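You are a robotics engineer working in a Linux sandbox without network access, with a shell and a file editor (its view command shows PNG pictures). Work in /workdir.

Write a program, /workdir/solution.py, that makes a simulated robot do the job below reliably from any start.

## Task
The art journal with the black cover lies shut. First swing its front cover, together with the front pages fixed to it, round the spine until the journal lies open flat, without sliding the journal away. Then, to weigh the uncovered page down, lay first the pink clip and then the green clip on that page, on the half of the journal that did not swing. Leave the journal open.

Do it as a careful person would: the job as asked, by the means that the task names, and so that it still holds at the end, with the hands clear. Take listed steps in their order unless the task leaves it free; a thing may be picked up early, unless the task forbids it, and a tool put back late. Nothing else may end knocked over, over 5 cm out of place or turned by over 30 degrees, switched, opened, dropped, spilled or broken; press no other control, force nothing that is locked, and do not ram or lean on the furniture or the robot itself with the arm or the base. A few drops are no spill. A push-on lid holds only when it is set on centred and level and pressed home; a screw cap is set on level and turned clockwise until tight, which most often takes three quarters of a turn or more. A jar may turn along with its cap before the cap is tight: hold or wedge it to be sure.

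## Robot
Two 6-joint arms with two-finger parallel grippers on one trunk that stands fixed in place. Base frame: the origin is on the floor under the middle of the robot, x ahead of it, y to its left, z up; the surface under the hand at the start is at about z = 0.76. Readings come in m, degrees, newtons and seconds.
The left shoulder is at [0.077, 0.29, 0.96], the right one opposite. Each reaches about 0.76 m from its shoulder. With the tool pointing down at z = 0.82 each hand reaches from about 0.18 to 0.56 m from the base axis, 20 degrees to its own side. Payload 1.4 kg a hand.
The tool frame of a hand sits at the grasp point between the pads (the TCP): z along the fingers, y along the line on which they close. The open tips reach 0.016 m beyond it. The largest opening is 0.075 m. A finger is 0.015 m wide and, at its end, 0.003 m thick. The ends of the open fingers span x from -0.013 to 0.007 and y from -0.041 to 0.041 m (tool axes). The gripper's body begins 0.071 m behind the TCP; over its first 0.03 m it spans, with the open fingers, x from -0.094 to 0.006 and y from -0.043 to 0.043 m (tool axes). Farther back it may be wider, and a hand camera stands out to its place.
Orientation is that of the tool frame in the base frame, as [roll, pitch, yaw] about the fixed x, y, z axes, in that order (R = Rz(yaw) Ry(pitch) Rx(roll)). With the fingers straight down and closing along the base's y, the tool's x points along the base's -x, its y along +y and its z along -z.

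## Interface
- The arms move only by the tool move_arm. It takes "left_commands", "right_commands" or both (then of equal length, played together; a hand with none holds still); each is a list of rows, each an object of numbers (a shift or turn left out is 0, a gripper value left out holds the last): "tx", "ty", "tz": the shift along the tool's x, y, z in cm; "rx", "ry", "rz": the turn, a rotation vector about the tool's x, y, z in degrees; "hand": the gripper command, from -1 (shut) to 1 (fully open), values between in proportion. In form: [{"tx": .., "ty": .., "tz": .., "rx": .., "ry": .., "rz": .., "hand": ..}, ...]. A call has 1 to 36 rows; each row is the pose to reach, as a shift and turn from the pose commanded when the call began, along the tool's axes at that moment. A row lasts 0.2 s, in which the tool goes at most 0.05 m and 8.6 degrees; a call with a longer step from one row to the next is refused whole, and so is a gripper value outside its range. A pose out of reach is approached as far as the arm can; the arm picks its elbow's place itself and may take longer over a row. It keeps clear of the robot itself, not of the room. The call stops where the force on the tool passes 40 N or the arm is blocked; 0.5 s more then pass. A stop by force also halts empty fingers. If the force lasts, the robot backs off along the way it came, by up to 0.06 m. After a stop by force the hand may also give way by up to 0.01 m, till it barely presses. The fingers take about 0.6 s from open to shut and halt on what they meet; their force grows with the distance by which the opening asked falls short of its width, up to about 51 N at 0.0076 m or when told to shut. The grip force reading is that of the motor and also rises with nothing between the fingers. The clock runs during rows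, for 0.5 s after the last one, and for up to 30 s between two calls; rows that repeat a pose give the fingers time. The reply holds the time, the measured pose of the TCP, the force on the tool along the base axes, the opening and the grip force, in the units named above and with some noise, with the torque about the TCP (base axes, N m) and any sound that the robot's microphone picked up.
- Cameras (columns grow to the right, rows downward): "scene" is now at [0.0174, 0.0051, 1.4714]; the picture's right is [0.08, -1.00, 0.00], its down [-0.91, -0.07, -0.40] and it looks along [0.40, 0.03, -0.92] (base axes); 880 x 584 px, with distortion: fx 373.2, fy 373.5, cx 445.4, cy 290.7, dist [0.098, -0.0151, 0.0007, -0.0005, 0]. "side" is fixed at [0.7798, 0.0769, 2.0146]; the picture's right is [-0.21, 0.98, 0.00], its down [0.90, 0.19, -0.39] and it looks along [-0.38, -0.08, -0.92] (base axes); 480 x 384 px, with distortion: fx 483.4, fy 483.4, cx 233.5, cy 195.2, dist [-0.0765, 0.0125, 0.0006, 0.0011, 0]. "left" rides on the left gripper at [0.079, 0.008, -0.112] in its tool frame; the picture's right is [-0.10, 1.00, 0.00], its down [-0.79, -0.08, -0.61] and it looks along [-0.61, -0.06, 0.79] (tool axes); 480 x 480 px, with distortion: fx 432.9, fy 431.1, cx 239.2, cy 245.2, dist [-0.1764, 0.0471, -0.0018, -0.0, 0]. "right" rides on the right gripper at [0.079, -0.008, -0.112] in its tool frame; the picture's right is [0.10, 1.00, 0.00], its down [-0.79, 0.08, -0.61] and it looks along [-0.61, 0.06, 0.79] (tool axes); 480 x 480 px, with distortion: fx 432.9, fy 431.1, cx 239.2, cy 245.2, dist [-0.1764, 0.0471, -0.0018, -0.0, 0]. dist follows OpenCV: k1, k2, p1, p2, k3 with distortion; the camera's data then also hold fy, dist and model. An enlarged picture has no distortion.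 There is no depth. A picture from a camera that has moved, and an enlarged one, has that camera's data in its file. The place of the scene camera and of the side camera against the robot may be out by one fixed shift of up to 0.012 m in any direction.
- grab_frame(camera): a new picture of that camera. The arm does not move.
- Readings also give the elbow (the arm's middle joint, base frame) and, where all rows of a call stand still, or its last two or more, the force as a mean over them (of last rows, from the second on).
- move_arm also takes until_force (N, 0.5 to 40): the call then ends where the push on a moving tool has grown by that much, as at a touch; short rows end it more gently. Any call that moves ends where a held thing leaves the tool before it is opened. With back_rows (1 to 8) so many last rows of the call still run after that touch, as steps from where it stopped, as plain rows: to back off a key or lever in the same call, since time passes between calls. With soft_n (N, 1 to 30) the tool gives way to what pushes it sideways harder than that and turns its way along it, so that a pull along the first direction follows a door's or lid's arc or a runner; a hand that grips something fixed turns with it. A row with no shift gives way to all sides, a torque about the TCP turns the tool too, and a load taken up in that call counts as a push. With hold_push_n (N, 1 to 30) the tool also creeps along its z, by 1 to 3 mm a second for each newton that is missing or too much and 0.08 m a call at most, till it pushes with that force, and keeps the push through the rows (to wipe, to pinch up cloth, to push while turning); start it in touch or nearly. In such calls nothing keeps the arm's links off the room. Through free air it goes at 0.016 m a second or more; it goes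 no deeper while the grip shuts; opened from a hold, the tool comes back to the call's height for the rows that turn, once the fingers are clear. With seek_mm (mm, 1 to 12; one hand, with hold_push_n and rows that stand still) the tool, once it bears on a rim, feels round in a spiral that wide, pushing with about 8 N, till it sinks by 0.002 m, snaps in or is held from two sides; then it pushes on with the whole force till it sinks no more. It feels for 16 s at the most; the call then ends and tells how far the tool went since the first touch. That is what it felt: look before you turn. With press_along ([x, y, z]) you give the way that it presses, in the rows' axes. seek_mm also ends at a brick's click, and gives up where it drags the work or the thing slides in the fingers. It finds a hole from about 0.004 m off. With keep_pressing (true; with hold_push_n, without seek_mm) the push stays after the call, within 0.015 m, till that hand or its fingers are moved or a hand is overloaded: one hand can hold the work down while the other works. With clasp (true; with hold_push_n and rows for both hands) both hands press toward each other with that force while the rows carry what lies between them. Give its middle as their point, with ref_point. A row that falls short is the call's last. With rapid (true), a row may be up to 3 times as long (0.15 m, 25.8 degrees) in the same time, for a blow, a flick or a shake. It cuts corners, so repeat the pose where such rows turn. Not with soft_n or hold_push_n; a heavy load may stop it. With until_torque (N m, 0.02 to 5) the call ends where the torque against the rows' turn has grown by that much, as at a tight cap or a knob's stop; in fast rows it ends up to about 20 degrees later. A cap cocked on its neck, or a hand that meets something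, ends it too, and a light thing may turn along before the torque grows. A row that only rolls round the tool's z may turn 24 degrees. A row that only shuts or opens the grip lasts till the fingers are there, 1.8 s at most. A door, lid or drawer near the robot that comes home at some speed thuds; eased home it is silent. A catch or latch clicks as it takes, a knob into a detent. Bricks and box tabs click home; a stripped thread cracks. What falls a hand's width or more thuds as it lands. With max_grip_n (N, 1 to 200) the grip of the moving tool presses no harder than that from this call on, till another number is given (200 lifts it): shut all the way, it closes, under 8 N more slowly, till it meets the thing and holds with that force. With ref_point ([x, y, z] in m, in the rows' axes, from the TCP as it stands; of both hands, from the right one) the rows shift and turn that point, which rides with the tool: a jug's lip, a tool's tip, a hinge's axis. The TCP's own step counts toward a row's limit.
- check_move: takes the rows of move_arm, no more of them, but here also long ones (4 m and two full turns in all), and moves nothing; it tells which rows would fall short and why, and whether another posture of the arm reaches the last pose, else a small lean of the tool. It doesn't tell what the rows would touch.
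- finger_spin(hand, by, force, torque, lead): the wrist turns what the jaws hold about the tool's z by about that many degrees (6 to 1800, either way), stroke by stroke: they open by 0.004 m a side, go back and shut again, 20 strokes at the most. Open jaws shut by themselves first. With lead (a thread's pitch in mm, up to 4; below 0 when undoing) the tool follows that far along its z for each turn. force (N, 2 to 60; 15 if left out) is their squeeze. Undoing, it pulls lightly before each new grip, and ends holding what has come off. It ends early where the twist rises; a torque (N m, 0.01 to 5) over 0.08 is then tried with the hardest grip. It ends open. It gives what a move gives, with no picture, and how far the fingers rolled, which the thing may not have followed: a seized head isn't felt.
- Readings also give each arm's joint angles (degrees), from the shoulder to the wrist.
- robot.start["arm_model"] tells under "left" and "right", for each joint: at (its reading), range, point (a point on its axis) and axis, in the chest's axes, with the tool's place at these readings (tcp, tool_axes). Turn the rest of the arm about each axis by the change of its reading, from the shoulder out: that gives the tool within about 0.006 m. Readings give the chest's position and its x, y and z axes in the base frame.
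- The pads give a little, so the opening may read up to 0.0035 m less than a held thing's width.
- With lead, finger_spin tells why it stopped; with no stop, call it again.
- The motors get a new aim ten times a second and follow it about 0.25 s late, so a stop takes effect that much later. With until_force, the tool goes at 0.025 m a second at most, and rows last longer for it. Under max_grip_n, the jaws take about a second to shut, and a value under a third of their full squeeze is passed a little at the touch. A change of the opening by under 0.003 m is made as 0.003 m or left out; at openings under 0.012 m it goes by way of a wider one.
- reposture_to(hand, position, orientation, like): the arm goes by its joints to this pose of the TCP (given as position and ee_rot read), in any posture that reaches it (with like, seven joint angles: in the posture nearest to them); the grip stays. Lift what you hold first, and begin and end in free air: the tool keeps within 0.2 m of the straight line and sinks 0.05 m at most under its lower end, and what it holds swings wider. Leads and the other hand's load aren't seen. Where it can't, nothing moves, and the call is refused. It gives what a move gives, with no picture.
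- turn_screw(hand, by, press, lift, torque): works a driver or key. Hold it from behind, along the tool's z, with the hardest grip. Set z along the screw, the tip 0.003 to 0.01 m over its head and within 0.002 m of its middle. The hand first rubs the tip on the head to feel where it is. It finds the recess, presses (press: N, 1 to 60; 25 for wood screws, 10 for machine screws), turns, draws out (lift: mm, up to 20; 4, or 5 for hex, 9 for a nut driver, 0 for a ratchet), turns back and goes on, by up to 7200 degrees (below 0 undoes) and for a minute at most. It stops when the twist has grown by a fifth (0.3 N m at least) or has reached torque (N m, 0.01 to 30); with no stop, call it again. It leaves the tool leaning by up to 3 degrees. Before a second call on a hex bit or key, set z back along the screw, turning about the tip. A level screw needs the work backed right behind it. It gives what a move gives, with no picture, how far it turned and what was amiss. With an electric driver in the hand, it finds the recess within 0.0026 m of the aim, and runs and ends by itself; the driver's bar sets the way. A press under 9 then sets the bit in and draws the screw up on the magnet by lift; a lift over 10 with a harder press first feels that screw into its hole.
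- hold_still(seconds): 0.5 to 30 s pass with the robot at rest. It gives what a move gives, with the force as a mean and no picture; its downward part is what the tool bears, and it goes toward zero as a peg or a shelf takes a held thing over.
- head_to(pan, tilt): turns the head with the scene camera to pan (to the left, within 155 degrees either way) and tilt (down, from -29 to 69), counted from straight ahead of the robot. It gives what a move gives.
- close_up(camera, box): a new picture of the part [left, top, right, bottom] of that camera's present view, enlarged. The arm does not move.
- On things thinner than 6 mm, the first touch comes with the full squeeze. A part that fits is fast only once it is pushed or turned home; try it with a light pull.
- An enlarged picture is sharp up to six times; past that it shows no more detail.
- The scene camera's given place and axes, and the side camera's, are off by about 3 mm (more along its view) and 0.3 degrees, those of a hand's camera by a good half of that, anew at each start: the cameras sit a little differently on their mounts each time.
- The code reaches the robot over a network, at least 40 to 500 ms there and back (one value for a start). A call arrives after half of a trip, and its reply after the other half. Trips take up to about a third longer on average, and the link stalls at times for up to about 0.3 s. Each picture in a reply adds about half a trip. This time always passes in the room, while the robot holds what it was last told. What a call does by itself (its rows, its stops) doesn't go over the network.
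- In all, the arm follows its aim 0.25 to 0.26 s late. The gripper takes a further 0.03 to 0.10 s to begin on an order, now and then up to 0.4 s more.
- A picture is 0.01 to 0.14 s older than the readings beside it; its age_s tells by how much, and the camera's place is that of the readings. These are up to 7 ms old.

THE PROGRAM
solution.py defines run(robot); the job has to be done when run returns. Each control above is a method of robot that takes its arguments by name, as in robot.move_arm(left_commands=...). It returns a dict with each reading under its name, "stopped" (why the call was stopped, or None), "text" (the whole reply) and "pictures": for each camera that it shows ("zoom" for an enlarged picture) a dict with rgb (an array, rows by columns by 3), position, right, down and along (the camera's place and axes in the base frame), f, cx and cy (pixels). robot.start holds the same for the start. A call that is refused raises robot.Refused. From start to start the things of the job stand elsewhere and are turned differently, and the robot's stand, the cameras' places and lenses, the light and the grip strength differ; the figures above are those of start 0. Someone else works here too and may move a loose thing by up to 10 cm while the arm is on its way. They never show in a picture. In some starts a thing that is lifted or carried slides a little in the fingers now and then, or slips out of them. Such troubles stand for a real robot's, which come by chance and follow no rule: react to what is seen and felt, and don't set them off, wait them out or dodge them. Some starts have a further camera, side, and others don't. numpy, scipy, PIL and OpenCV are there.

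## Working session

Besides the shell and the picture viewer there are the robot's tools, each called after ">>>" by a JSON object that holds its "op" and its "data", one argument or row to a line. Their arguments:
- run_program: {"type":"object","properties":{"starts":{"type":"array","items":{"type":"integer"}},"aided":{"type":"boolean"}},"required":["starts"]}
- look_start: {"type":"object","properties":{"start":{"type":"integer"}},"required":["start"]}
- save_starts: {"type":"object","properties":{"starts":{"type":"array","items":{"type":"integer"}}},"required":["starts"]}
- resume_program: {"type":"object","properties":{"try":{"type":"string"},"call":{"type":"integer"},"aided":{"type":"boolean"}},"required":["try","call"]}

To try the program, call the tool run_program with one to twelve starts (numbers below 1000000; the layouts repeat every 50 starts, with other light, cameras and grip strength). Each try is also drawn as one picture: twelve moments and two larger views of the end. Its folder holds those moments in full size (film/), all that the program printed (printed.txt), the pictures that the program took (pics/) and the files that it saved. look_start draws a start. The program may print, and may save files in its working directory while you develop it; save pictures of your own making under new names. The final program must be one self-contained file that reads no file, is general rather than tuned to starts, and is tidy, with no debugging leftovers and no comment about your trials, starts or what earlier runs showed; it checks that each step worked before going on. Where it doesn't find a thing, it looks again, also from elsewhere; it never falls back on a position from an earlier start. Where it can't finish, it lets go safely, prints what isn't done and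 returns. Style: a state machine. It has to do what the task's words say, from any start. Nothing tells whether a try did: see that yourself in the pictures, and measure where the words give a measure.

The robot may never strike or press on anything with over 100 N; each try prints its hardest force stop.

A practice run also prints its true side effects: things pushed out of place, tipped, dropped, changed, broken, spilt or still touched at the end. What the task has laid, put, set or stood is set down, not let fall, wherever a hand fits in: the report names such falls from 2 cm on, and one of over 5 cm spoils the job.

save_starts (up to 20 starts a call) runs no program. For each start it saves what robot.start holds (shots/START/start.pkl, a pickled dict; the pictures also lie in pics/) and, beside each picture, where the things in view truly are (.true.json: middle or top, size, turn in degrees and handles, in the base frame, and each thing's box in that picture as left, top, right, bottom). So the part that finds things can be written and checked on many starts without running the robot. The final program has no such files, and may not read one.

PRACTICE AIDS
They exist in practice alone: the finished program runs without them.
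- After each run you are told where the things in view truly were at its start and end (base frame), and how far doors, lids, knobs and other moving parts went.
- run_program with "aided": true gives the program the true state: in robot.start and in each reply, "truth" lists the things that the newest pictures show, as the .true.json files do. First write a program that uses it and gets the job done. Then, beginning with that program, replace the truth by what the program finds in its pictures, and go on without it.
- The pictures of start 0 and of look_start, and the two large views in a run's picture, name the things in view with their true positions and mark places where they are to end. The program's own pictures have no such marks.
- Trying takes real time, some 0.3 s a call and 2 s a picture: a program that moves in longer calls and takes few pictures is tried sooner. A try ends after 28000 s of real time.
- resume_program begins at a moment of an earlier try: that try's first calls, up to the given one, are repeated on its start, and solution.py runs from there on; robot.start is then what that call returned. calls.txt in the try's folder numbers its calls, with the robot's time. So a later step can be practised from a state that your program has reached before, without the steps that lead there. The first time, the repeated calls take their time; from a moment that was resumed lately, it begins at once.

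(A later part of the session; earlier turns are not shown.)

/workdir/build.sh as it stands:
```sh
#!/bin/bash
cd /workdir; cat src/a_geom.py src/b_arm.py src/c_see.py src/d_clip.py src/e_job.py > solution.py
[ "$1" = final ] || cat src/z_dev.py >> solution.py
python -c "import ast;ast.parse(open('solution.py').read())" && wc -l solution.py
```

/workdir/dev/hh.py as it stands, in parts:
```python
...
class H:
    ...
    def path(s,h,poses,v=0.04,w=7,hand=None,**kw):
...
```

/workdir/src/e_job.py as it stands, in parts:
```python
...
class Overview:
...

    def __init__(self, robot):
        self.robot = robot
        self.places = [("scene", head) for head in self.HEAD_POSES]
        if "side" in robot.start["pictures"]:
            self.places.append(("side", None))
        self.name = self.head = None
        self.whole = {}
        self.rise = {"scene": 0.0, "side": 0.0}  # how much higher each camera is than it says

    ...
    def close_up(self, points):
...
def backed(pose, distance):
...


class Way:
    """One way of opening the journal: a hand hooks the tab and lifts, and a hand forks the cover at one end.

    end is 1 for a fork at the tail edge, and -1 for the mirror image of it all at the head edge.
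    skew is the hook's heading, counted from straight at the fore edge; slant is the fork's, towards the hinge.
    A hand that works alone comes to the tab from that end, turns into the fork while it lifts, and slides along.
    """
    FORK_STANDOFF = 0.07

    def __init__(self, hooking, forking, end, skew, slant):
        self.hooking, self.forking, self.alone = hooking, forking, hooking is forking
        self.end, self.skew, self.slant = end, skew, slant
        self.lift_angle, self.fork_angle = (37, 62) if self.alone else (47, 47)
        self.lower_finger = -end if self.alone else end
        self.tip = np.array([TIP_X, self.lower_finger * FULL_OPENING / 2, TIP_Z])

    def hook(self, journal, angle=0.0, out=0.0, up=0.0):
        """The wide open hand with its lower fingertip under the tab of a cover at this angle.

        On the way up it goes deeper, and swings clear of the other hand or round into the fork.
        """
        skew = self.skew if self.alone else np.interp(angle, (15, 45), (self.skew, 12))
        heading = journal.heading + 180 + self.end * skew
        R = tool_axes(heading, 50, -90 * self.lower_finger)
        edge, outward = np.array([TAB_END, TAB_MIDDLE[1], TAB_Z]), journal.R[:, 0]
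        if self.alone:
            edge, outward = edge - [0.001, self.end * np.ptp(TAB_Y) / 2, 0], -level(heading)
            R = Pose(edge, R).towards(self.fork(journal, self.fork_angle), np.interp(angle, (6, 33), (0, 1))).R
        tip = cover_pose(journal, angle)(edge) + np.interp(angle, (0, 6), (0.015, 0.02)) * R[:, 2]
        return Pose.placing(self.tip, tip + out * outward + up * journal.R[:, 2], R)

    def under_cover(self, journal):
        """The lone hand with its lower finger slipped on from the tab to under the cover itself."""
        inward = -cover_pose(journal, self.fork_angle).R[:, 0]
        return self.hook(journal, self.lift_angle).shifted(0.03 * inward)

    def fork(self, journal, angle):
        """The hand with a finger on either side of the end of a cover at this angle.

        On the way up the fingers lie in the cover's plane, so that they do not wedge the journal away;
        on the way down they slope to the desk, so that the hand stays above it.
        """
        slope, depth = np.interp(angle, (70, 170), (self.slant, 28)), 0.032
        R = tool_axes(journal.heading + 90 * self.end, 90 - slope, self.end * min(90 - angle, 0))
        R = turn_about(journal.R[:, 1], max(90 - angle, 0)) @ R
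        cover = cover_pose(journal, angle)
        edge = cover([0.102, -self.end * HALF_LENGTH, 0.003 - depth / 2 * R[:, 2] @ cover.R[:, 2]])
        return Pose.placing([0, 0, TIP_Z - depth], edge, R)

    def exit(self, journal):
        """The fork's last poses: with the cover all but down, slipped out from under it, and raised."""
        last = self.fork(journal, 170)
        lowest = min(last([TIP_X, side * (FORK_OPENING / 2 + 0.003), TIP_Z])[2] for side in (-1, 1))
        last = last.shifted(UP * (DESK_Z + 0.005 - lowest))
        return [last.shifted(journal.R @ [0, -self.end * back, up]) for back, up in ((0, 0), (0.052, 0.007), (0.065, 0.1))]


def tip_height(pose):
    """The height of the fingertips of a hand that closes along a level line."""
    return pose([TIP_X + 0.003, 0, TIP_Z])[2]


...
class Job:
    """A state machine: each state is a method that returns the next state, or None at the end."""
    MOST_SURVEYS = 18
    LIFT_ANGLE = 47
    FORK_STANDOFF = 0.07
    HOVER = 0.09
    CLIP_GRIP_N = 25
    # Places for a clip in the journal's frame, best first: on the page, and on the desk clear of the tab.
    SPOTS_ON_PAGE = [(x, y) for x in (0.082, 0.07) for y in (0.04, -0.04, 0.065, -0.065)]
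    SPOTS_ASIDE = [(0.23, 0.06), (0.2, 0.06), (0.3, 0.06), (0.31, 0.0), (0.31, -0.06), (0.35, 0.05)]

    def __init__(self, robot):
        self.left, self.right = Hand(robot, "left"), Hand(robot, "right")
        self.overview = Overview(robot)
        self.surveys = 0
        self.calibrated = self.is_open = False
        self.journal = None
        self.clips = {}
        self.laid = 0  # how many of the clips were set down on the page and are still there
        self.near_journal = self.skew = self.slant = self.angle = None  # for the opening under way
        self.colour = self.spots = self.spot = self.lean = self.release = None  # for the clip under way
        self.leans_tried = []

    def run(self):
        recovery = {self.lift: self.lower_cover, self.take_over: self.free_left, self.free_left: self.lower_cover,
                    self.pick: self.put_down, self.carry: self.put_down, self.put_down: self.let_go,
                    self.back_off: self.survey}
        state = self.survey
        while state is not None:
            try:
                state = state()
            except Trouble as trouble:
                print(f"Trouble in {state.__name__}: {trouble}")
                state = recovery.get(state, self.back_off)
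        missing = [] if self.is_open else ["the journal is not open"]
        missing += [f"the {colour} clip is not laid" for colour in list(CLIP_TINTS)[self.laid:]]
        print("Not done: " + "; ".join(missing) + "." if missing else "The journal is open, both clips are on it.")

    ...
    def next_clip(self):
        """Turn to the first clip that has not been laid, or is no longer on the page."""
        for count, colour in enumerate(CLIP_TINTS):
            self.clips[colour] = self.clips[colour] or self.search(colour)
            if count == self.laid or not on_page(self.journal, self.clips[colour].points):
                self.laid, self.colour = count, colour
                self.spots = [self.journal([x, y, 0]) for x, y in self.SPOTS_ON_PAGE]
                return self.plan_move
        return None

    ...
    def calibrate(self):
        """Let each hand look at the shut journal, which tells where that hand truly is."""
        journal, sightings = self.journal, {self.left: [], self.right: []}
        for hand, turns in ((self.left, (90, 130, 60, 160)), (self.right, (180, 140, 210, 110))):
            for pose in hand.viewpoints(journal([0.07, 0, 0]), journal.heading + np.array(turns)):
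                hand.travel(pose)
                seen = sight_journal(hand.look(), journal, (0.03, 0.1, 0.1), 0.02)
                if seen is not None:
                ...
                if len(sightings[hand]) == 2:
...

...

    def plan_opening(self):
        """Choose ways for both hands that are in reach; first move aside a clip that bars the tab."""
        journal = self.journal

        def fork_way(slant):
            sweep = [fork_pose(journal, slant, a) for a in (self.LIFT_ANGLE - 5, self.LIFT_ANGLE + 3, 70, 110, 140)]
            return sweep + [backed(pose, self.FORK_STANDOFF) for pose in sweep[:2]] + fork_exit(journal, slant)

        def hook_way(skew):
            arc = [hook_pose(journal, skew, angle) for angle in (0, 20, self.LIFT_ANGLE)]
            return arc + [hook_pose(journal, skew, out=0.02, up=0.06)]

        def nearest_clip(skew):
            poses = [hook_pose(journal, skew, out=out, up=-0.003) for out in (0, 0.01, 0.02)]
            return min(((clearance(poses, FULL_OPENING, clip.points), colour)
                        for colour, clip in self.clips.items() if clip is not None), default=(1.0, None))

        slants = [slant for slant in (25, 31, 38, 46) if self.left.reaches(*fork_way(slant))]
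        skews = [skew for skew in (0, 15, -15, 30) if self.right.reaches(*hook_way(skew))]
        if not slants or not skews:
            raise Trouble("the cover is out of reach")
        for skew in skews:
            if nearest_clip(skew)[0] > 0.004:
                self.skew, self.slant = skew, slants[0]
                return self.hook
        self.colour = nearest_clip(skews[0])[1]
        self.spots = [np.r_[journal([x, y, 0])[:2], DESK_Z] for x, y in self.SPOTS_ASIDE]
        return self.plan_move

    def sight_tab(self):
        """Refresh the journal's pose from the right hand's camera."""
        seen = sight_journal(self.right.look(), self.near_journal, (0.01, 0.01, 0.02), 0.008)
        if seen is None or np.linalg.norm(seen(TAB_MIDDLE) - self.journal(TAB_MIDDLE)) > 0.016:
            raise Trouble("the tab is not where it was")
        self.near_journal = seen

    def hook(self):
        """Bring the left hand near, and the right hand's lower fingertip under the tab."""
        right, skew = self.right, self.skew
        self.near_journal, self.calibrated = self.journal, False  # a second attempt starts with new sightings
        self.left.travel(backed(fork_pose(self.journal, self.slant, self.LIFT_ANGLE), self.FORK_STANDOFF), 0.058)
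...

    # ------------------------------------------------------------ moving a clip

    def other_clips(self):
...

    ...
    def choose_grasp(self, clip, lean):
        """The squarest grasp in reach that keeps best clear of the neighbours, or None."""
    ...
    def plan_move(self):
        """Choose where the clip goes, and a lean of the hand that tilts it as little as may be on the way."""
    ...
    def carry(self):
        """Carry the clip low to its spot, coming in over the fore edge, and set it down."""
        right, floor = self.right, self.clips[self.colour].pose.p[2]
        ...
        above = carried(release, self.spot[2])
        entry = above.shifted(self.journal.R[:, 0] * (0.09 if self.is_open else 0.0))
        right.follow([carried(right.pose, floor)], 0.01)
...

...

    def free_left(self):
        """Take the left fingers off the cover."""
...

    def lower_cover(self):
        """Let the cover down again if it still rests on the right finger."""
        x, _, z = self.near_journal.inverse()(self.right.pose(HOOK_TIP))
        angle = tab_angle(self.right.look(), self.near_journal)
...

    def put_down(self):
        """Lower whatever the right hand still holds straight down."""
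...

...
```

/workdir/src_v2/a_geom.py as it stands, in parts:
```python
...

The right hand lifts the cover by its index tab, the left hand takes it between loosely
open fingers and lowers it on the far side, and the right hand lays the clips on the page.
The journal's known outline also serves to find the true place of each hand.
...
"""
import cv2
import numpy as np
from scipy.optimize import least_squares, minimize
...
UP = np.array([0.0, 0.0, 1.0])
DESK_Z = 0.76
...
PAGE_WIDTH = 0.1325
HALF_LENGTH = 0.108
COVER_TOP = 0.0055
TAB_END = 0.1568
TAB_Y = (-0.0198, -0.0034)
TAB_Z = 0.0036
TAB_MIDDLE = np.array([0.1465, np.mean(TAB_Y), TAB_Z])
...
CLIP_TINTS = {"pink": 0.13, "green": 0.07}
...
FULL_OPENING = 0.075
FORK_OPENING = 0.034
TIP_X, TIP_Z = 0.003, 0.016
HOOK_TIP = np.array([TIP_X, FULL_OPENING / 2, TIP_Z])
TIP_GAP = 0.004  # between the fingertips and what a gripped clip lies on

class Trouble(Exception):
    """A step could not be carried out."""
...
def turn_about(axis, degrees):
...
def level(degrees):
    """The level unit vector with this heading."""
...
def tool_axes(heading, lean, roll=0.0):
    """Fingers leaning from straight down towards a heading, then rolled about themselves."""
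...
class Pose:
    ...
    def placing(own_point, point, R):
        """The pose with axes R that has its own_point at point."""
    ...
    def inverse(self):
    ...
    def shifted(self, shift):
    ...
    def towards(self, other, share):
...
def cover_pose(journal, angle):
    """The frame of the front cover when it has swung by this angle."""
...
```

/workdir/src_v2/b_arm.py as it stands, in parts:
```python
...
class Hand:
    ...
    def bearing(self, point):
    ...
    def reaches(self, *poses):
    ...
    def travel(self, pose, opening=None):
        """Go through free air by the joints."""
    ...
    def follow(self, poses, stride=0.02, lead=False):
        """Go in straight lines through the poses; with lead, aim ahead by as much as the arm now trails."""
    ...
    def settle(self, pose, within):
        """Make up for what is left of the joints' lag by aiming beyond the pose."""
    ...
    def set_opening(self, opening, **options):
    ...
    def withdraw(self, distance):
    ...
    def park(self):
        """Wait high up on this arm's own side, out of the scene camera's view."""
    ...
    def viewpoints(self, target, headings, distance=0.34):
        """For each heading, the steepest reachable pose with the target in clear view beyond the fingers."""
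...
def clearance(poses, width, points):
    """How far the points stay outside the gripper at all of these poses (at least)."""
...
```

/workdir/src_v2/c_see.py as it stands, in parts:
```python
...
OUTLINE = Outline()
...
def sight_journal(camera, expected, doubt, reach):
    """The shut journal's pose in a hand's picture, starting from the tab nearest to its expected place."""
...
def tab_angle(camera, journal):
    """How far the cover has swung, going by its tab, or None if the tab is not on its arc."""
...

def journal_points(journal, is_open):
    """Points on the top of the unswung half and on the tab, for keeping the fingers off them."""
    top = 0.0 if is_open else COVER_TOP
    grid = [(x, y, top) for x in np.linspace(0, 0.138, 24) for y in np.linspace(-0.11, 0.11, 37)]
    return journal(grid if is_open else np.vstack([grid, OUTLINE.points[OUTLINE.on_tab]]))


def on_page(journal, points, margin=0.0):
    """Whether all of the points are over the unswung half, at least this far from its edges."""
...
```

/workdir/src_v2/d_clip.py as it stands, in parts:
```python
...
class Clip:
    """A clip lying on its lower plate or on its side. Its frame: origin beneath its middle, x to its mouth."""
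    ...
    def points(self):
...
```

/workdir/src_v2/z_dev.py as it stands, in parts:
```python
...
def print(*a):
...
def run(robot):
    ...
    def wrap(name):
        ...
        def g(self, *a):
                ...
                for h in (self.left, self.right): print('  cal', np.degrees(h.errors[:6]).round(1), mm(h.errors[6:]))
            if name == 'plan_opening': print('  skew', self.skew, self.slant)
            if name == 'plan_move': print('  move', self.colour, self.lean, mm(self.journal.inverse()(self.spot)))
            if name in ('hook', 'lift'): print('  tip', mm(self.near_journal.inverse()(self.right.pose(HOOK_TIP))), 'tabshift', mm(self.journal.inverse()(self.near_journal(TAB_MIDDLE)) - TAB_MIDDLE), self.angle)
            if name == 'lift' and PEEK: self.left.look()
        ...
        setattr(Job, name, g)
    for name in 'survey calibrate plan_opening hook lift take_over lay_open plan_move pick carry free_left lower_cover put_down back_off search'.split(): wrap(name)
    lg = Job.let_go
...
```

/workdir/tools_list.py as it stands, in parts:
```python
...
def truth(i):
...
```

```bash
cd /workdir && python - <<'E'
p='src/e_job.py'; s=open(p).read()
def rep(a,b,new):
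    global s
    i=s.index(a); j=s.index(b,i); s=s[:i]+new+s[j:]
def sub(a,new):
    global s
    assert s.count(a)==1,(s.count(a),a); s=s.replace(a,new)
rep('class Way:','def tip_height(','''class Way:
    """One way of opening the journal: a hand hooks the tab and lifts, and a hand forks the cover at one end.

    end is 1 for a fork at the tail edge, and -1 for the mirror image of it all at the head edge.
    skew is the hook's heading, counted from straight at the fore edge; slant is the fork's, towards the hinge.
    A hand that works alone comes to the tab from that end, turns into the fork while it lifts, and slides along.
    """
    FORK_STANDOFF = 0.07

    def __init__(self, hooking, forking, end, skew, slant):
        self.hooking, self.forking, self.alone = hooking, forking, hooking is forking
        self.end, self.skew, self.slant = end, skew, slant
        self.lean, self.lift_angle, self.fork_angle = (55, 38, 62) if self.alone else (50, 47, 50)
        self.lower_finger = -end if self.alone else end
        self.tip = np.array([TIP_X, self.lower_finger * FULL_OPENING / 2, TIP_Z])

    @staticmethod
    def options(left, right):
        """All ways, best first."""
        for end, hooking, forking in ((1, right, left), (-1, left, right)):
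            for slant, skew in product((25, 31, 38, 46), (0, 15, -15, 30)):
                yield Way(hooking, forking, end, skew, slant)
        for end, hand in ((1, right), (-1, left)):
            for slant, skew in product((31, 25), (-70, -87, -95)):
                yield Way(hand, hand, end, skew, slant)

    def hook(self, journal, angle=0.0, out=0.0, up=0.0):
        """The wide open hand with its lower fingertip under the tab of a cover at this angle.

        On the way up it goes deeper, and swings clear of the other hand or round into the fork.
        """
        skew = self.skew if self.alone else np.interp(angle, (15, 45), (self.skew, 12))
        R = tool_axes(journal.heading + 180 + self.end * skew, self.lean, -90 * self.lower_finger)
        edge, outward = np.array([TAB_END, TAB_MIDDLE[1], TAB_Z]), np.array([1.0, 0, 0])
        if self.alone:
            edge, outward = edge - [0.005, self.end * np.ptp(TAB_Y) / 2, 0], np.array([0.4, -self.end, 0])
            R = Pose(edge, R).towards(self.fork(journal, self.fork_angle), np.interp(angle, (6, 38), (0, 1))).R
        tip = cover_pose(journal, angle)(edge) + np.interp(angle, (0, 6), (0.015, 0.02)) * R[:, 2]
        return Pose.placing(self.tip, tip + journal.R @ (out * outward + up * UP), R)

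    def slide(self, journal):
        """A lone hand's poses from the tab to under the cover itself, and along the fore edge to its end."""
        at_tab, plane = self.hook(journal, self.lift_angle), cover_pose(journal, self.fork_angle).R
        return [at_tab.shifted(plane @ shift) for shift in ([-0.02, 0, 0], [-0.023, -0.07 * self.end, 0])]

    def fork(self, journal, angle):
        """The hand with a finger on either side of the end of a cover at this angle.

        On the way up the fingers lie in the cover's plane, so that they do not wedge the journal away;
        on the way down they slope to the desk, so that the hand stays above it.
        """
        slope, depth = np.interp(angle, (70, 170), (self.slant, 28)), 0.032
        R = tool_axes(journal.heading + 90 * self.end, 90 - slope, self.end * min(90 - angle, 0))
        R = turn_about(journal.R[:, 1], max(90 - angle, 0)) @ R
        cover = cover_pose(journal, angle)
        edge = cover([0.102, -self.end * HALF_LENGTH, 0.003 - depth / 2 * R[:, 2] @ cover.R[:, 2]])
        return Pose.placing([0, 0, TIP_Z - depth], edge, R)

    def exit(self, journal):
        """The fork's last poses: with the cover all but down, slipped out from under it, and raised."""
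        last = self.fork(journal, 170)
        lowest = min(last([TIP_X, side * (FORK_OPENING / 2 + 0.003), TIP_Z])[2] for side in (-1, 1))
        last = last.shifted(UP * (DESK_Z + 0.005 - lowest))
        shifts = np.array([(0, 0, 0), (0, -0.052, 0.007), (0, -0.065, 0.1)]) * [1, self.end, 1]
        return [last.shifted(journal.R @ shift) for shift in shifts]

    def fork_poses(self, journal):
        """A sample of the poses of the forking hand."""
        poses = [self.fork(journal, angle) for angle in (self.fork_angle, 70, 110, 140)] + self.exit(journal)
        if self.alone:
            return poses + self.slide(journal)
        lowest = self.fork(journal, self.lift_angle - 5)
        return poses + [lowest, backed(lowest, self.FORK_STANDOFF), backed(poses[0], self.FORK_STANDOFF)]

    def in_reach(self, journal):
        hooks = [self.hook(journal, angle) for angle in (0, 6, 20, self.lift_angle)]
        return (self.hooking.reaches(*hooks, self.hook(journal, out=0.02, up=0.06))
                and self.forking.reaches(*self.fork_poses(journal)))

    def room(self, journal, clip):
        """How far a clip stays from the hands, and from where the cover comes down."""
        hooks = [self.hook(journal, out=out, up=-0.003) for out in (0, 0.01, 0.02)]
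        x, y, _ = journal.inverse()(clip.points).T
        landing = np.max([x, -TAB_END - x, np.abs(y) - HALF_LENGTH], axis=0).min()
        return min(landing, clearance(hooks, FULL_OPENING, clip.points),
                   clearance(self.fork_poses(journal), FORK_OPENING, clip.points))


def near_edge(journal, hand):
    """A frame in the middle of the page's edge that faces an arm, x pointing at the arm; and half that edge."""
    quarters = round((hand.bearing(journal.p) + 180 - journal.heading) / 90)
    halves = np.roll([PAGE_WIDTH / 2, HALF_LENGTH], quarters)
    middle = [PAGE_WIDTH / 2, 0, 0] + halves[0] * level(90 * quarters)
    return journal @ Pose(middle, turn_about(UP, 90 * quarters)), halves[1]


''')
rep('    LIFT_ANGLE = 47','    HOVER','')
rep('    # Places for a clip','\n    def __init__(self, robot):\n        self.left, self.right','')
sub('self.near_journal = self.skew = self.slant = self.angle = None','self.way = self.near_journal = self.angle = None')
rep('        recovery = {','        state = self.survey','''        recovery = {self.lift: self.lower_cover, self.take_over: self.free_fork, self.slide_along: self.free_fork,
                    self.free_fork: self.lower_cover, self.pick: self.put_down, self.carry: self.put_down,
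                    self.put_down: self.let_go, self.back_off: self.survey}
''')
sub('''                self.laid, self.colour = count, colour
                self.spots = [self.journal([x, y, 0]) for x, y in self.SPOTS_ON_PAGE]
''','''                edge, half = near_edge(self.journal, self.right)
                across = np.outer(np.minimum([0.04, 0.065], half - np.array([0.036, 0.028])), [1, -1]).ravel()
                self.spots = [edge([-inside, y, 0]) for inside in (0.05, 0.062) for y in across]
                self.laid, self.colour = count, colour
''')
sub('''        for hand, turns in ((self.left, (90, 130, 60, 160)), (self.right, (180, 140, 210, 110))):
            for pose in hand.viewpoints(journal([0.07, 0, 0]), journal.heading + np.array(turns)):
''','''        for hand, inward in ((self.left, -1), (self.right, 1)):
            for pose in hand.viewpoints(journal([0.07, 0, 0]), inward * np.array([45, 5, 75, -25])):
''')
rep('    def plan_opening(self):','    # ------------------------------------------------------------ moving a clip','''    def plan_opening(self):
        """Choose a way that is in reach; first move aside a clip that bars it."""
        journal, barred = self.journal, []
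        for way in Way.options(self.left, self.right):
            if way.in_reach(journal):
                rooms = {colour: way.room(journal, clip) for colour, clip in self.clips.items() if clip is not None}
                if min(rooms.values(), default=1.0) > 0.004:
                    self.way = way
                    return self.hook
                barred.append((way, min(rooms, key=rooms.get)))
        if not barred:
            raise Trouble("the cover is out of reach")
        way, self.colour = barred[0]
        edge, _ = near_edge(journal, self.right)
        spots = [np.r_[edge([x, y, 0])[:2], DESK_Z] for x in (0.095, 0.135, 0.175, 0.215) for y in (0.06, 0, -0.06)]
        clips = [Clip(Pose(spot, turn_about(UP, self.right.bearing(spot)))) for spot in spots]
        self.spots = [clip.pose.p for clip in clips if way.room(journal, clip) > 0.015]
        return self.plan_move

    def sight_tab(self):
        """Refresh the journal's pose from the hooking hand's camera."""
        seen = sight_journal(self.way.hooking.look(), self.near_journal, (0.01, 0.01, 0.02), 0.008)
        if seen is None or np.linalg.norm(seen(TAB_MIDDLE) - self.journal(TAB_MIDDLE)) > 0.016:
            raise Trouble("the tab is not where it was")
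        self.near_journal = seen

    def hook(self):
        """Bring the forking hand near, and the hooking hand's lower fingertip under the tab."""
        way, hand = self.way, self.way.hooking
        self.near_journal, self.calibrated = self.journal, False  # a second attempt starts with new sightings
        if not way.alone:
            way.forking.travel(backed(way.fork(self.journal, way.lift_angle), way.FORK_STANDOFF), 0.058)
        hand.travel(way.hook(self.journal, out=0.02, up=0.06), FULL_OPENING)
        self.sight_tab()
        before = way.hook(self.near_journal, out=0.02)
        hand.follow([before.shifted(UP * 0.015)])
        hand.follow([before], 0.006, lead=True)
        self.sight_tab()
        hand.settle(way.hook(self.near_journal, out=0.02), 0.003)
        under = way.hook(self.near_journal, up=-0.001)
        hand.follow([under], 0.005, lead=True)
        hand.settle(under, 0.0025)
        x, y, z = (hand.pose(way.tip) - under(way.tip)) @ self.near_journal.R
        if x > 0.0055 or abs(y) > 0.007 or z > 0.007:
            raise Trouble("the fingertip has not got under the tab")
        return self.lift

    def check_cover(self, least):
        """Read the cover's angle off its tab, with a hand's camera or from above."""
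        arc = self.journal([(x, y, z) for x in (0, 0.17) for y in (-0.06, 0.06) for z in (0, 0.17)])
        for look in (self.way.hooking.look, self.way.forking.look, lambda: self.overview.close_up(arc)):
            angle = tab_angle(look(), self.near_journal)
            if angle is not None and angle >= least:
                self.angle = angle
                return
        raise Trouble("the cover is not up")

    def lift(self):
        """Raise the cover by its tab."""
        way = self.way
        for angle in (angle for angle in (6, 12, 20, 29, 38, 47) if angle <= way.lift_angle):
            way.hooking.follow([way.hook(self.near_journal, angle)], 0.006, lead=True)
            if angle in (20, way.lift_angle):
                self.check_cover(angle - 10)
        return self.slide_along if way.alone else self.take_over

    def take_over(self):
        """Put the other hand's fingers loosely round the cover, and take the hook away."""
        way = self.way
        fork = way.fork(self.journal, np.clip(self.angle - 1, way.lift_angle - 5, way.fork_angle))
        way.forking.follow([backed(fork, 0.05)], 0.01)
        way.forking.follow([fork], 0.01, lead=True)
        way.forking.set_opening(FORK_OPENING)
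        way.hooking.withdraw(0.06)
        self.check_cover(25)
        way.hooking.park()
        return self.lay_open

    def slide_along(self):
        """Slide the lone hand's finger along under the cover to its end, and close the fingers loosely round it."""
        way, hand = self.way, self.way.forking
        for pose in way.slide(self.near_journal) + [way.fork(self.near_journal, way.fork_angle)]:
            hand.follow([pose], 0.006, lead=True)
        hand.set_opening(FORK_OPENING)
        self.check_cover(35)
        return self.lay_open

    def lay_open(self):
        """Swing the cover over, lower it to the desk and slip the fingers out."""
        way, hand = self.way, self.way.forking
        hand.follow([way.fork(self.journal, angle) for angle in np.linspace(way.fork_angle, 162, 30)])
        down, out, away = way.exit(self.journal)
        hand.follow([down], 0.005, lead=True)
        hand.follow([out], 0.005)
        hand.follow([away])
        return self.survey

''')
sub('coming in over the fore edge, and set it down','coming in over the near edge of the page, and set it down')
sub('above.shifted(self.journal.R[:, 0] * (0.09 if self.is_open else 0.0))','above.shifted(near_edge(self.journal, right)[0].R[:, 0] * (0.09 if self.is_open else 0.0))')
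rep('    def free_left(self):','    def put_down(self):','''    def free_fork(self):
        """Take the fork off the cover, or slide the lone hand back to the tab."""
        way, hand = self.way, self.way.forking
        if way.alone:
            hand.set_opening(FULL_OPENING)
            hand.follow(way.slide(self.near_journal)[::-1], 0.008)
        else:
            hand.set_opening(0.058)
            hand.withdraw(0.05)
        return self.lower_cover

    def lower_cover(self):
        """Let the cover down again if it still rests on the hook."""
        way, hand = self.way, self.way.hooking
        x, _, z = self.near_journal.inverse()(hand.pose(way.tip))
        angle = tab_angle(hand.look(), self.near_journal)
        if angle is not None and angle > 4 and np.hypot(x, z) < TAB_END:
            hand.follow([way.hook(self.near_journal, lower) for lower in np.linspace(angle, 0, 8)], 0.008)
        return self.back_off

''')
open(p,'w').write(s)

p='src/a_geom.py'; s=open(p).read()
sub('import cv2\n','from itertools import product\n\nimport cv2\n')
sub('HOOK_TIP = np.array([TIP_X, FULL_OPENING / 2, TIP_Z])\n','')
sub('''The right hand lifts the cover by its index tab, the left hand takes it between loosely
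open fingers and lowers it on the far side, and the right hand lays the clips on the page.''','''One hand lifts the cover by its index tab; the other, or the same where only it can reach, takes the
cover between loosely open fingers and lowers it on the far side. The right hand lays the clips on the page.''')
open(p,'w').write(s)

p='src/c_see.py'; s=open(p).read()
rep('def journal_points(','def on_page(','''def journal_points(journal, is_open):
    """Points on the top of the journal, for keeping the fingers off it."""
    half = np.array([(x, y, 0) for x in np.linspace(0, 0.138, 24) for y in np.linspace(-0.11, 0.11, 37)])
    parts = [half, half * [-1, 1, 1]] if is_open else [half + UP * COVER_TOP, OUTLINE.points[OUTLINE.on_tab]]
    return journal(np.vstack(parts))


''')
open(p,'w').write(s)

p='src/z_dev.py'; s=open(p).read()
sub("print('  skew', self.skew, self.slant)","print('  way', self.way and (self.way.alone, self.way.end, self.way.skew, self.way.slant), self.colour)")
sub("self.right.pose(HOOK_TIP)","self.way.hooking.pose(self.way.tip)")
sub("if name in ('hook', 'lift')","if name in ('hook', 'lift', 'slide_along')")
sub("take_over lay_open plan_move pick carry free_left","take_over slide_along lay_open plan_move pick carry free_fork")
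open(p,'w').write(s)
E
cat > dev/t2.py <<'E'
exec(open('dev/lib.py').read())
for i in range(40):
    s=pickle.load(open(f'shots/{i}/start.pkl','rb')); T=truth(i); J=Pose(T['journal front pages']['pivot'],turn_about(UP,T['art journal']['yaw']))
    j=Job(types.SimpleNamespace(start=s)); j.journal=J
    j.clips={n:Clip(Pose(np.r_[T[n+' clip']['centre'][:2],DESK_Z],turn_about(UP,T[n+' clip']['yaw']))) for n in CLIP_TINTS}
    t0=time.time(); o=f'{i} '
    try:
        for _ in range(3):
            r=j.plan_opening()
            if r==j.hook: w=j.way; o+=f'way {w.alone:d} {w.end} {w.skew} {w.slant} room {min(w.room(J,c) for c in j.clips.values())*1000:.0f}'; break
            j.plan_move(); o+=f'aside {j.colour} {(J.inverse()(j.spot)[:2]*1000).round()} of {len(j.spots)} lean {j.lean}; '
            j.clips[j.colour]=Clip(Pose(j.spot,turn_about(UP,j.right.bearing(j.spot))))
    except Trouble as t: o+=str(t)
    o+=' t%.1f'%(time.time()-t0)
    j.is_open=True
    for n in CLIP_TINTS:
        j.next_clip()
        try:
            j.plan_move(); _,g,op=j.choose_grasp(j.clips[n],j.lean)
            room=clearance([g],op,np.vstack([journal_points(J,True)]+[c.points for c in j.other_clips()]))
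            r2=clearance([j.release],0.045,np.vstack([c.points for c in j.other_clips()]))
            o+=f' | {n} lean {j.lean} room {room*1000:.0f},{r2*1000:.0f} {(J.inverse()(j.spot)[:2]*1000).round()}'
            j.clips[n]=Clip(Pose(j.spot,turn_about(UP,j.right.bearing(j.spot)))); j.laid+=1; j.leans_tried=[]
        except Trouble as t: o+=str(t)
    print(o)
E
python dev/t2.py
```

```text
0 way 0 1 0 25 room 8 t0.0 | pink lean 18 room 97,80 [83. 40.] | green lean 15 room 66,28 [ 83. -40.]
1 way 0 1 0 25 room 45 t0.0 | pink lean 33 room 26,92 [83. 40.] | green lean 30 room 113,29 [ 82. -40.]
2 aside green [227.  60.] of 10 lean 15; way 0 1 0 25 room 35 t1.1 | pink lean 24 room 8,43 [83. 40.] | green lean 18 room 45,29 [ 82. -40.]
3 way 0 1 0 25 room 50 t0.0 | pink lean 24 room 36,62 [83. 40.] | green lean 18 room 79,29 [ 82. -40.]
4 way 0 1 0 25 room 42 t0.0 | pink lean 15 room 76,64 [83. 40.] | green lean 15 room 9,28 [ 82. -40.]
5 way 0 1 0 25 room 43 t0.0 | pink lean 18 room 6,104 [83. 40.] | green lean 15 room 106,28 [ 82. -40.]
6 way 0 1 0 25 room 25 t0.0 | pink lean 33 room 80,65 [83. 40.] | green lean 30 room 82,29 [ 82. -40.]
7 way 0 1 0 25 room 6 t0.0 | pink lean 30 room 61,48 [83. 40.] | green lean 27 room 80,29 [ 82. -40.]
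8 way 0 1 0 25 room 43 t0.0 | pink lean 21 room 63,104 [83. 40.] | green lean 15 room 94,29 [ 82. -40.]
9 aside green [228.  60.] of 10 lean 15; way 0 1 0 25 room 14 t1.0 | pink lean 21 room 48,50 [83. 40.] | green lean 15 room 44,29 [ 82. -40.]
10 way 0 1 -15 25 room 5 t0.1 | pink lean 24 room 72,50 [83. 40.] | green lean 21 room 31,29 [ 83. -40.]
11 way 0 1 0 25 room 11 t0.0 | pink lean 15 room 33,67 [83. 40.] | green lean 15 room 87,28 [ 82. -40.]
12 way 0 1 0 25 room 40 t0.0 | pink lean 18 room 10,103 [83. 40.] | green lean 15 room 92,28 [ 82. -40.]
13 way 0 1 -15 25 room 7 t0.1 | pink lean 15 room 46,74 [83. 40.] | green lean 15 room 40,28 [ 82. -40.]
14 way 0 1 0 25 room 6 t0.0 | pink lean 21 room 40,57 [83. 40.] | green lean 15 room 50,29 [ 82. -40.]
15 way 0 1 0 25 room 26 t0.0 | pink lean 24 room 53,73 [83. 40.] | green lean 18 room 97,29 [ 82. -40.]
16 aside green [228.  60.] of 10 lean 15; way 0 1 0 25 room 43 t1.2 | pink lean 16 room 101,46 [83. 40.] | green lean 21 room 48,29 [ 83. -40.]
17 way 0 1 0 25 room 17 t0.0 | pink lean 24 room 32,45 [83. 40.] | green lean 18 room 85,29 [ 82. -40.]
18 aside pink [228.  60.] of 10 lean 15; way 0 1 0 25 room 42 t1.3 | pink lean 21 room 48,102 [83. 40.] | green lean 15 room 108,29 [ 82. -40.]
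19 way 0 1 -15 25 room 9 t0.1 | pink lean 15 room 44,79 [83. 40.] | green lean 15 room 58,28 [ 83. -40.]
20 aside green [228.  60.] of 10 lean 15; way 0 1 0 25 room 42 t1.1 | pink lean 15 room 85,66 [82. 40.] | green lean 15 room 43,28 [ 82. -40.]
21 aside green [228.  60.] of 10 lean 15; way 0 1 0 25 room 23 t1.3 | pink lean 15 room 43,63 [83. 40.] | green lean 15 room 46,28 [ 82. -40.]
22 aside green [268.  60.] of 10 lean 15; aside pink [268. -60.] of 10 lean 15; way 0 1 0 25 room 23 t3.1 | pink lean 21 room 49,60 [83. 40.] | green lean 15 room 71,29 [ 82. -40.]
23 way 0 1 0 25 room 40 t0.0 | pink lean 30 room 92,48 [83. 40.] | green lean 27 room 10,29 [ 82. -40.]
24 aside green [227.  60.] of 10 lean 15; way 0 1 0 25 room 43 t1.2 | pink lean 15 room 51,64 [83. 40.] | green lean 15 room 44,28 [ 82. -40.]
25 way 0 1 0 25 room 7 t0.0 | pink lean 21 room 50,54 [83. 40.] | green lean 15 room 40,29 [ 82. -40.]
26 way 0 1 0 25 room 53 t0.0 | pink lean 30 room 57,100 [83. 40.] | green lean 27 room 111,29 [ 82. -40.]
27 aside pink [268.  60.] of 10 lean 15; way 0 1 0 25 room 44 t1.2 | pink lean 21 room 25,55 [83. 40.] | green lean 15 room 12,29 [ 82. -40.]
28 way 0 1 0 25 room 16 t0.0 | pink lean 15 room 67,77 [82. 40.] | green lean 15 room 31,28 [ 82. -40.]
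29 aside green [227.  60.] of 10 lean 15; way 0 1 0 25 room 32 t1.2 | pink lean 30 room 51,36 [83. 40.] | green lean 27 room 52,29 [ 82. -40.]
30 aside pink [228.  60.] of 10 lean 15; way 0 1 0 25 room 42 t1.4 | pink lean 21 room 48,108 [83. 40.] | green lean 15 room 103,29 [ 82. -40.]
31 way 0 1 0 25 room 35 t0.0 | pink lean 21 room 67,50 [83. 40.] | green lean 15 room 86,29 [ 82. -40.]
32 way 0 1 0 25 room 5 t0.0 | pink lean 21 room 78,66 [83. 40.] | green lean 15 room 50,29 [ 82. -40.]
33 way 0 1 0 25 room 9 t0.0 | pink lean 21 room 94,62 [83. 40.] | green lean 15 room 44,29 [ 82. -40.]
34 way 0 1 0 25 room 32 t0.0 | pink lean 2 room 77,63 [83. 40.] | green lean 15 room 63,28 [ 82. -40.]
35 aside green [228.  60.] of 10 lean 15; way 0 1 0 25 room 43 t1.4 | pink lean 27 room 70,39 [83. 40.] | green lean 24 room 48,29 [ 83. -40.]
36 aside green [ 126. -203.] of 10 lean 15; way 1 1 -87 31 room 17 t1.7 | pink lean 24 room 99,42 [ 96. -58.] | green lean 21 room 49,18 [ 28. -58.]
37 way 0 1 0 25 room 43 t0.0 | pink lean 18 room 22,94 [83. 40.] | green lean 15 room 99,28 [ 82. -40.]
38 way 0 1 0 25 room 16 t0.0 | pink lean 15 room 103,82 [83. 40.] | green lean 15 room 70,28 [ 82. -40.]
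39 way 0 1 0 25 room 6 t0.0 | pink lean 24 room 43,47 [83. 40.] | green lean 21 room 30,29 [ 82. -40.]
```

```bash
cd /workdir && python - <<'E'
p='src/e_job.py'; s=open(p).read()
a="across = np.outer(np.minimum([0.04, 0.065], half - np.array([0.036, 0.028])), [1, -1]).ravel()"
assert a in s
s=s.replace(a,"across = np.clip([0.04, -0.04, 0.065, -0.065], 0.034 - half, half - 0.034)")
open(p,'w').write(s)
E
cat > dev/t17.py <<'E'
import pickle,sys,json,types,time,glob
sys.path.insert(0,'/workdir')
for _f in ('a_geom','b_arm','c_see','d_clip','e_job'): exec(open(f'/workdir/src_v2/{_f}.py').read())
from tools_list import truth
o=''
for i in range(40):
    s=pickle.load(open(f'shots/{i}/start.pkl','rb')); T=truth(i); J=Pose(T['journal front pages']['pivot'],turn_about(UP,T['art journal']['yaw']))
    j=Job(types.SimpleNamespace(start=s)); j.journal=J
    j.clips={n:Clip(Pose(np.r_[T[n+' clip']['centre'][:2],DESK_Z],turn_about(UP,T[n+' clip']['yaw']))) for n in CLIP_TINTS}
    try: r=j.plan_opening(); o+=f'{i}:{j.skew},{j.slant},{j.colour} '
    except Trouble as t: pass
print(o)
E
python dev/t17.py; ./build.sh
```

```text
0:0,25,None 1:0,25,None 2:None,None,green 3:0,25,None 4:0,25,None 5:0,25,None 6:0,25,None 7:0,25,None 8:0,25,None 9:None,None,green 10:-15,25,None 11:0,25,None 12:0,25,None 13:-15,25,None 14:0,25,None 15:0,25,None 16:None,None,green 17:0,25,None 18:None,None,pink 19:-15,25,None 20:None,None,green 21:None,None,green 22:None,None,green 23:0,25,None 24:None,None,green 25:0,25,None 26:0,25,None 27:None,None,pink 28:0,25,None 29:None,None,green 30:None,None,pink 31:0,25,None 32:0,25,None 33:0,25,None 34:0,25,None 35:None,None,green 37:0,25,None 38:0,25,None 39:0,25,None 
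1296 solution.py
```

>>> {"op": "run_program", "data": {
  "starts": [36,86],
  "aided": true
}}

```text
start 36: the program ran to its end; ended at 662 s after 399 calls; force stops 0; side effects: none; picture: runs/023_start36/film.png
truly, at the start (base frame, m): journal front pages middle [0.606, 0.002, 0.777], turned to -0.0 degrees (shut 0.0, open 183.0); pink clip middle [0.342, -0.135, 0.768], turned 159.0 degrees; art journal middle [0.609, 0.003, 0.767], turned -46.0 degrees; green clip middle [0.411, 0.015, 0.768], turned -123.0 degrees; pink clip jaw middle [0.339, -0.134, 0.778], turned to -0.0 degrees (shut 0.0, open 34.0); green clip jaw middle [0.409, 0.012, 0.778], turned to -0.0 degrees (shut 0.0, open 34.0); pen cap middle [0.471, -0.28, 0.769], turned -175.0 degrees; ballpoint pen middle [0.539, -0.272, 0.768], turned -175.0 degrees; kraft art board middle [0.302, -0.45, 0.761], turned -42.0 degrees; paint towel middle [0.51, -0.409, 0.774], its own corners [[0.541, -0.301, 0.766], [0.53, -0.304, 0.772], [0.519, -0.296, 0.776], [0.544, -0.306, 0.783]], 27% lying open; written journal page middle [0.606, 0.003, 0.773], turned to -0.0 degrees (shut 0.0, open 181.0); blank journal page middle [0.606, 0.003, 0.773], turned to -0.0 degrees (shut 0.0, open 181.0)
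truly, at the end (base frame, m): journal front pages middle [0.606, 0.002, 0.777], turned to -0.0 degrees (shut 0.0, open 183.0); pink clip middle [0.342, -0.135, 0.768], turned 159.0 degrees; art journal middle [0.609, 0.003, 0.767], turned -46.0 degrees; green clip middle [0.499, -0.184, 0.771], turned -165.0 degrees; kraft art board middle [0.302, -0.45, 0.761], turned -42.0 degrees; wooden stamp middle [0.202, -0.583, 0.773], turned -138.0 degrees; paint towel middle [0.51, -0.409, 0.774], its own corners [[0.541, -0.301, 0.766], [0.53, -0.304, 0.772], [0.519, -0.296, 0.776], [0.544, -0.306, 0.783]], 27% lying open; wooden stamp middle [0.255, -0.636, 0.773], turned -131.0 degrees; pen cap middle [0.471, -0.28, 0.769], turned -175.0 degrees; wooden stamp middle [0.188, -0.668, 0.773], turned -129.0 degrees; heat tool switch middle [0.467, -0.662, 0.812], slid to 0.0 (shut 0.0, open 0.012); pink clip jaw middle [0.339, -0.134, 0.778], turned to -0.0 degrees (shut 0.0, open 34.0); heat tool middle [0.442, -0.654, 0.784], turned 163.0 degrees; ballpoint pen middle [0.539, -0.272, 0.768], turned -175.0 degrees; green clip jaw middle [0.496, -0.184, 0.781], turned to -0.0 degrees (shut 0.0, open 34.0); wooden stamp middle [0.241, -0.721, 0.773], turned -143.0 degrees
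truly, parts that move: journal front pages turns from 0 (shut) to 183 (open) degrees: -0 at the start, -0 to -0 on the way, -0 at the end; pink clip jaw turns from 0 (shut) to 34 (open) degrees: -0 at the start, -0 to -0 on the way, -0 at the end; green clip jaw turns from 0 (shut) to 34 (open) degrees: -0 at the start, -0 to -0 on the way, -0 at the end; written journal page turns from 0 (shut) to 181 (open) degrees: -0 at the start, -0 to -0 on the way, -0 at the end; blank journal page turns from 0 (shut) to 181 (open) degrees: -0 at the start, -0 to -0 on the way, -0 at the end; heat tool switch slides from 0 (shut) to 12 (open) mm: 0 at the start, 0 to 0 on the way, 0 at the end; blue clip jaw turns from 0 (shut) to 34 (open) degrees: -0 at the start, -0 to -0 on the way, -0 at the end; stamp case lid turns from 0 (shut) to 175 (open) degrees: -0 at the start, -0 to -0 on the way, -0 at the end
Trouble in hook: the tab is not where it was
Trouble in hook: the tab is not where it was
Trouble in hook: the tab is not where it was
Trouble in hook: the tab is not where it was
Trouble in hook: the tab is not where it was
Trouble in hook: the tab is not where it was
Trouble in hook: the tab is not where it was
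Trouble in hook: the tab is not where it was
Trouble in hook: the tab is not where it was
Trouble in hook: the tab is not where it was
Trouble in hook: the tab is not where it was
Trouble in hook: the tab is not where it was
Trouble in hook: the tab is not where it was
Trouble in hook: the tab is not where it was
Trouble in hook: the tab is not where it was
Trouble in hook: the tab is not where it was
Trouble in hook: the tab is not where it was
Not done: the journal is not open; the pink clip is not laid; the green clip is not laid.

start 86: the program ran to its end; ended at 744 s after 413 calls; force stops 0; side effects: none; picture: runs/023_start86/film.png
truly, at the start (base frame, m): journal front pages middle [0.606, 0.002, 0.777], turned to -0.0 degrees (shut 0.0, open 183.0); pink clip middle [0.342, -0.135, 0.768], turned 158.0 degrees; art journal middle [0.609, 0.003, 0.767], turned -46.0 degrees; green clip middle [0.411, 0.015, 0.768], turned -123.0 degrees; pink clip jaw middle [0.339, -0.134, 0.778], turned to -0.0 degrees (shut 0.0, open 34.0); green clip jaw middle [0.409, 0.012, 0.778], turned to -0.0 degrees (shut 0.0, open 34.0); pen cap middle [0.471, -0.28, 0.769], turned -175.0 degrees; ballpoint pen middle [0.539, -0.272, 0.768], turned -175.0 degrees; written journal page middle [0.606, 0.003, 0.773], turned to -0.0 degrees (shut 0.0, open 181.0); blank journal page middle [0.606, 0.003, 0.773], turned to -0.0 degrees (shut 0.0, open 181.0); kraft art board middle [0.302, -0.45, 0.761], turned -42.0 degrees
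truly, at the end (base frame, m): journal front pages middle [0.606, 0.002, 0.777], turned to -0.0 degrees (shut 0.0, open 183.0); pink clip middle [0.342, -0.135, 0.768], turned 158.0 degrees; art journal middle [0.609, 0.003, 0.767], turned -46.0 degrees; green clip middle [0.498, -0.179, 0.771], turned -165.0 degrees; kraft art board middle [0.302, -0.45, 0.761], turned -42.0 degrees; wooden stamp middle [0.202, -0.583, 0.773], turned -138.0 degrees; paint towel middle [0.51, -0.41, 0.774], its own corners [[0.541, -0.301, 0.766], [0.53, -0.304, 0.772], [0.519, -0.296, 0.776], [0.544, -0.307, 0.783]], 27% lying open; pen cap middle [0.471, -0.28, 0.769], turned -175.0 degrees; wooden stamp middle [0.255, -0.636, 0.773], turned -131.0 degrees; pink clip jaw middle [0.339, -0.134, 0.778], turned to -0.0 degrees (shut 0.0, open 34.0); wooden stamp middle [0.187, -0.668, 0.773], turned -129.0 degrees; ballpoint pen middle [0.539, -0.272, 0.768], turned -175.0 degrees; heat tool middle [0.441, -0.654, 0.784], turned 163.0 degrees; green clip jaw middle [0.495, -0.18, 0.781], turned to -0.0 degrees (shut 0.0, open 34.0); blue clip jaw middle [0.348, -0.766, 0.778], turned to -0.0 degrees (shut 0.0, open 34.0); blue clip middle [0.346, -0.764, 0.768], turned -51.0 degrees
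truly, parts that move: journal front pages turns from 0 (shut) to 183 (open) degrees: -0 at the start, -0 to -0 on the way, -0 at the end; pink clip jaw turns from 0 (shut) to 34 (open) degrees: -0 at the start, -0 to -0 on the way, -0 at the end; green clip jaw turns from 0 (shut) to 34 (open) degrees: -0 at the start, -0 to -0 on the way, -0 at the end; written journal page turns from 0 (shut) to 181 (open) degrees: -0 at the start, -0 to -0 on the way, -0 at the end; blank journal page turns from 0 (shut) to 181 (open) degrees: -0 at the start, -0 to -0 on the way, -0 at the end; stamp case lid turns from 0 (shut) to 175 (open) degrees: -0 at the start, -0 to -0 on the way, -0 at the end; pink paint flip lid turns from 0 (shut) to 150 (open) degrees: -0 at the start, -0 to -0 on the way, -0 at the end; blue clip jaw turns from 0 (shut) to 34 (open) degrees: -0 at the start, -0 to -0 on the way, -0 at the end
Trouble in hook: the tab is not where it was
Trouble in hook: the tab is not where it was
Trouble in hook: the tab is not where it was
Trouble in hook: the tab is not where it was
Trouble in hook: the tab is not where it was
Trouble in hook: the tab is not where it was
Trouble in hook: the tab is not where it was
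Trouble in hook: the tab is not where it was
Trouble in hook: the tab is not where it was
Trouble in hook: the tab is not where it was
Trouble in hook: the tab is not where it was
Trouble in hook: the tab is not where it was
Trouble in hook: the tab is not where it was
Trouble in hook: the tab is not where it was
Trouble in hook: the tab is not where it was
Trouble in hook: the tab is not where it was
Trouble in hook: the tab is not where it was
Not done: the journal is not open; the pink clip is not laid; the green clip is not laid.
```

```bash
cd /workdir && head -50 runs/023_start36/spy.txt; cat dev/show.py; head -70 runs/023_start36/calls.txt | cut -c1-100 | tail -45
```

```text
[0 t0] survey
  # 1 journal (-0.0, [0.559, 0.051, 0.772])
  # 4 pink ([0.342, -0.135, 0.768], 159.0, 0)
  # 4 green ([0.411, 0.015, 0.768], -123.0, 0)
[6 t6] calibrate
  cal [-1.4 -0.1 -0.4  1.6 -1.2  0.3] [6.9 4.4 1.3]
  cal [-0.7  0.6 -0.1  3.9 -1.   1.3] [20.8 10.6  2.3]
[18 t27] plan_opening
  way None green
[18 t27] plan_move
  move green 15 [ 125.8 -202.9  -18.2]
[18 t27] pick
  width 0.017 tip in clip [-0.  -0.3  2.6] side False err [ 5.5 16.3]
[26 t40] carry
  release: width 0.017 tip z -9.2
  # 31 green ([0.499, -0.184, 0.771], -165.0, 0)
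[33 t51] survey
[36 t54] plan_opening
  way (True, 1, -70, 31) green
[36 t54] hook
Trouble in hook: the tab is not where it was
[38 t59] back_off
[40 t62] survey
[43 t66] calibrate
  cal [-1.1 -0.1 -0.1  1.6 -1.2  0.3] [10.6  6.9  1.3]
  cal [-0.2  0.5 -0.1  4.2 -0.5  1.7] [21.8  7.5  2.4]
[59 t93] plan_opening
  way (True, 1, -70, 31) green
[59 t93] hook
Trouble in hook: the tab is not where it was
[61 t97] back_off
[63 t101] survey
[66 t104] calibrate
  cal [-1.8 -0.  -0.4  2.  -1.2 -0.2] [ 6.6 -1.1  1.2]
  cal [-0.2  0.6 -0.1  4.1 -0.5  1.7] [21.7  7.2  2.3]
[80 t127] plan_opening
  way (True, 1, -70, 31) green
[80 t127] hook
Trouble in hook: the tab is not where it was
[82 t132] back_off
[84 t135] survey
[87 t139] calibrate
  cal [-1.  -0.1 -0.1  1.6 -1.2  0.4] [10.9  7.5  1.2]
  cal [-0.1  0.6 -0.1  4.2 -0.5  1.7] [22.1  6.9  2.3]
[103 t166] plan_opening
  way (True, 1, -70, 31) green
[103 t166] hook
Trouble in hook: the tab is not where it was
[105 t171] back_off
[107 t174] survey
import pickle,sys,numpy as np,cv2
from PIL import Image
size=int(sys.argv[2]); cols=int(sys.argv[1]); ims=[]
for spec in sys.argv[3:]:
    run,ns=spec.split(':')
    log=pickle.load(open(f'/workdir/runs/{run}/log.pkl','rb'))
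    for n in ns.split(','):
        rng=range(int(n.split('-')[0]),int(n.split('-')[-1])+1)
        for k in rng:
            if k>=len(log) or log[k][0] not in('grab_frame','close_up'): continue
            for nm,p in log[k][2]['pictures'].items():
                rgb=np.asarray(p['rgb']); s=size/max(rgb.shape[:2])
                c=np.zeros((size,size,3),'uint8'); r=cv2.resize(rgb,None,fx=s,fy=s,interpolation=cv2.INTER_AREA if s<1 else cv2.INTER_CUBIC)[:size,:size]
                c[:r.shape[0],:r.shape[1]]=((r/255.)**0.7*255).astype('uint8')
                cv2.putText(c,f'{run} {k} {nm}',(5,15),0,0.5,(255,255,0)); ims.append(c)
while len(ims)%cols: ims.append(ims[0]*0)
Image.fromarray(np.vstack([np.hstack(ims[i:i+cols]) for i in range(0,len(ims),cols)])).save('/workdir/v/m.png')
26 39.9 s grab_frame
27 41.5 s move_arm
28 44.7 s move_arm
29 46.1 s move_arm
30 47.6 s move_arm
31 47.7 s grab_frame
32 49.2 s move_arm
33 51.1 s move_arm
34 54.1 s move_arm
35 54.2 s close_up
36 54.6 s close_up
37 58.8 s move_arm
38 58.9 s grab_frame
39 60.7 s move_arm
40 62.1 s move_arm
41 65.7 s move_arm
42 65.8 s close_up
43 66.2 s close_up
44 70.0 s move_arm
45 70.1 s grab_frame
46 72.2 s move_arm
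47 72.3 s grab_frame
48 75.7 s move_arm
49 75.8 s grab_frame
50 79.6 s move_arm
51 83.2 s move_arm
52 83.3 s grab_frame
53 85.2 s move_arm
54 85.3 s grab_frame
55 88.8 s move_arm
56 88.9 s grab_frame
57 92.6 s move_arm
58 92.7 s close_up
59 93.1 s close_up
60 97.3 s move_arm
61 97.4 s grab_frame
62 99.2 s move_arm
63 100.6 s move_arm
64 104.2 s move_arm
65 104.2 s close_up
66 104.6 s close_up
67 108.5 s move_arm
68 108.6 s grab_frame
69 110.6 s move_arm
70 110.7 s grab_frame
```

```bash
cd /workdir && python dev/show.py 4 480 023_start36:4-17,35,38 023_start86:38-42
```

```text
(no output)
```

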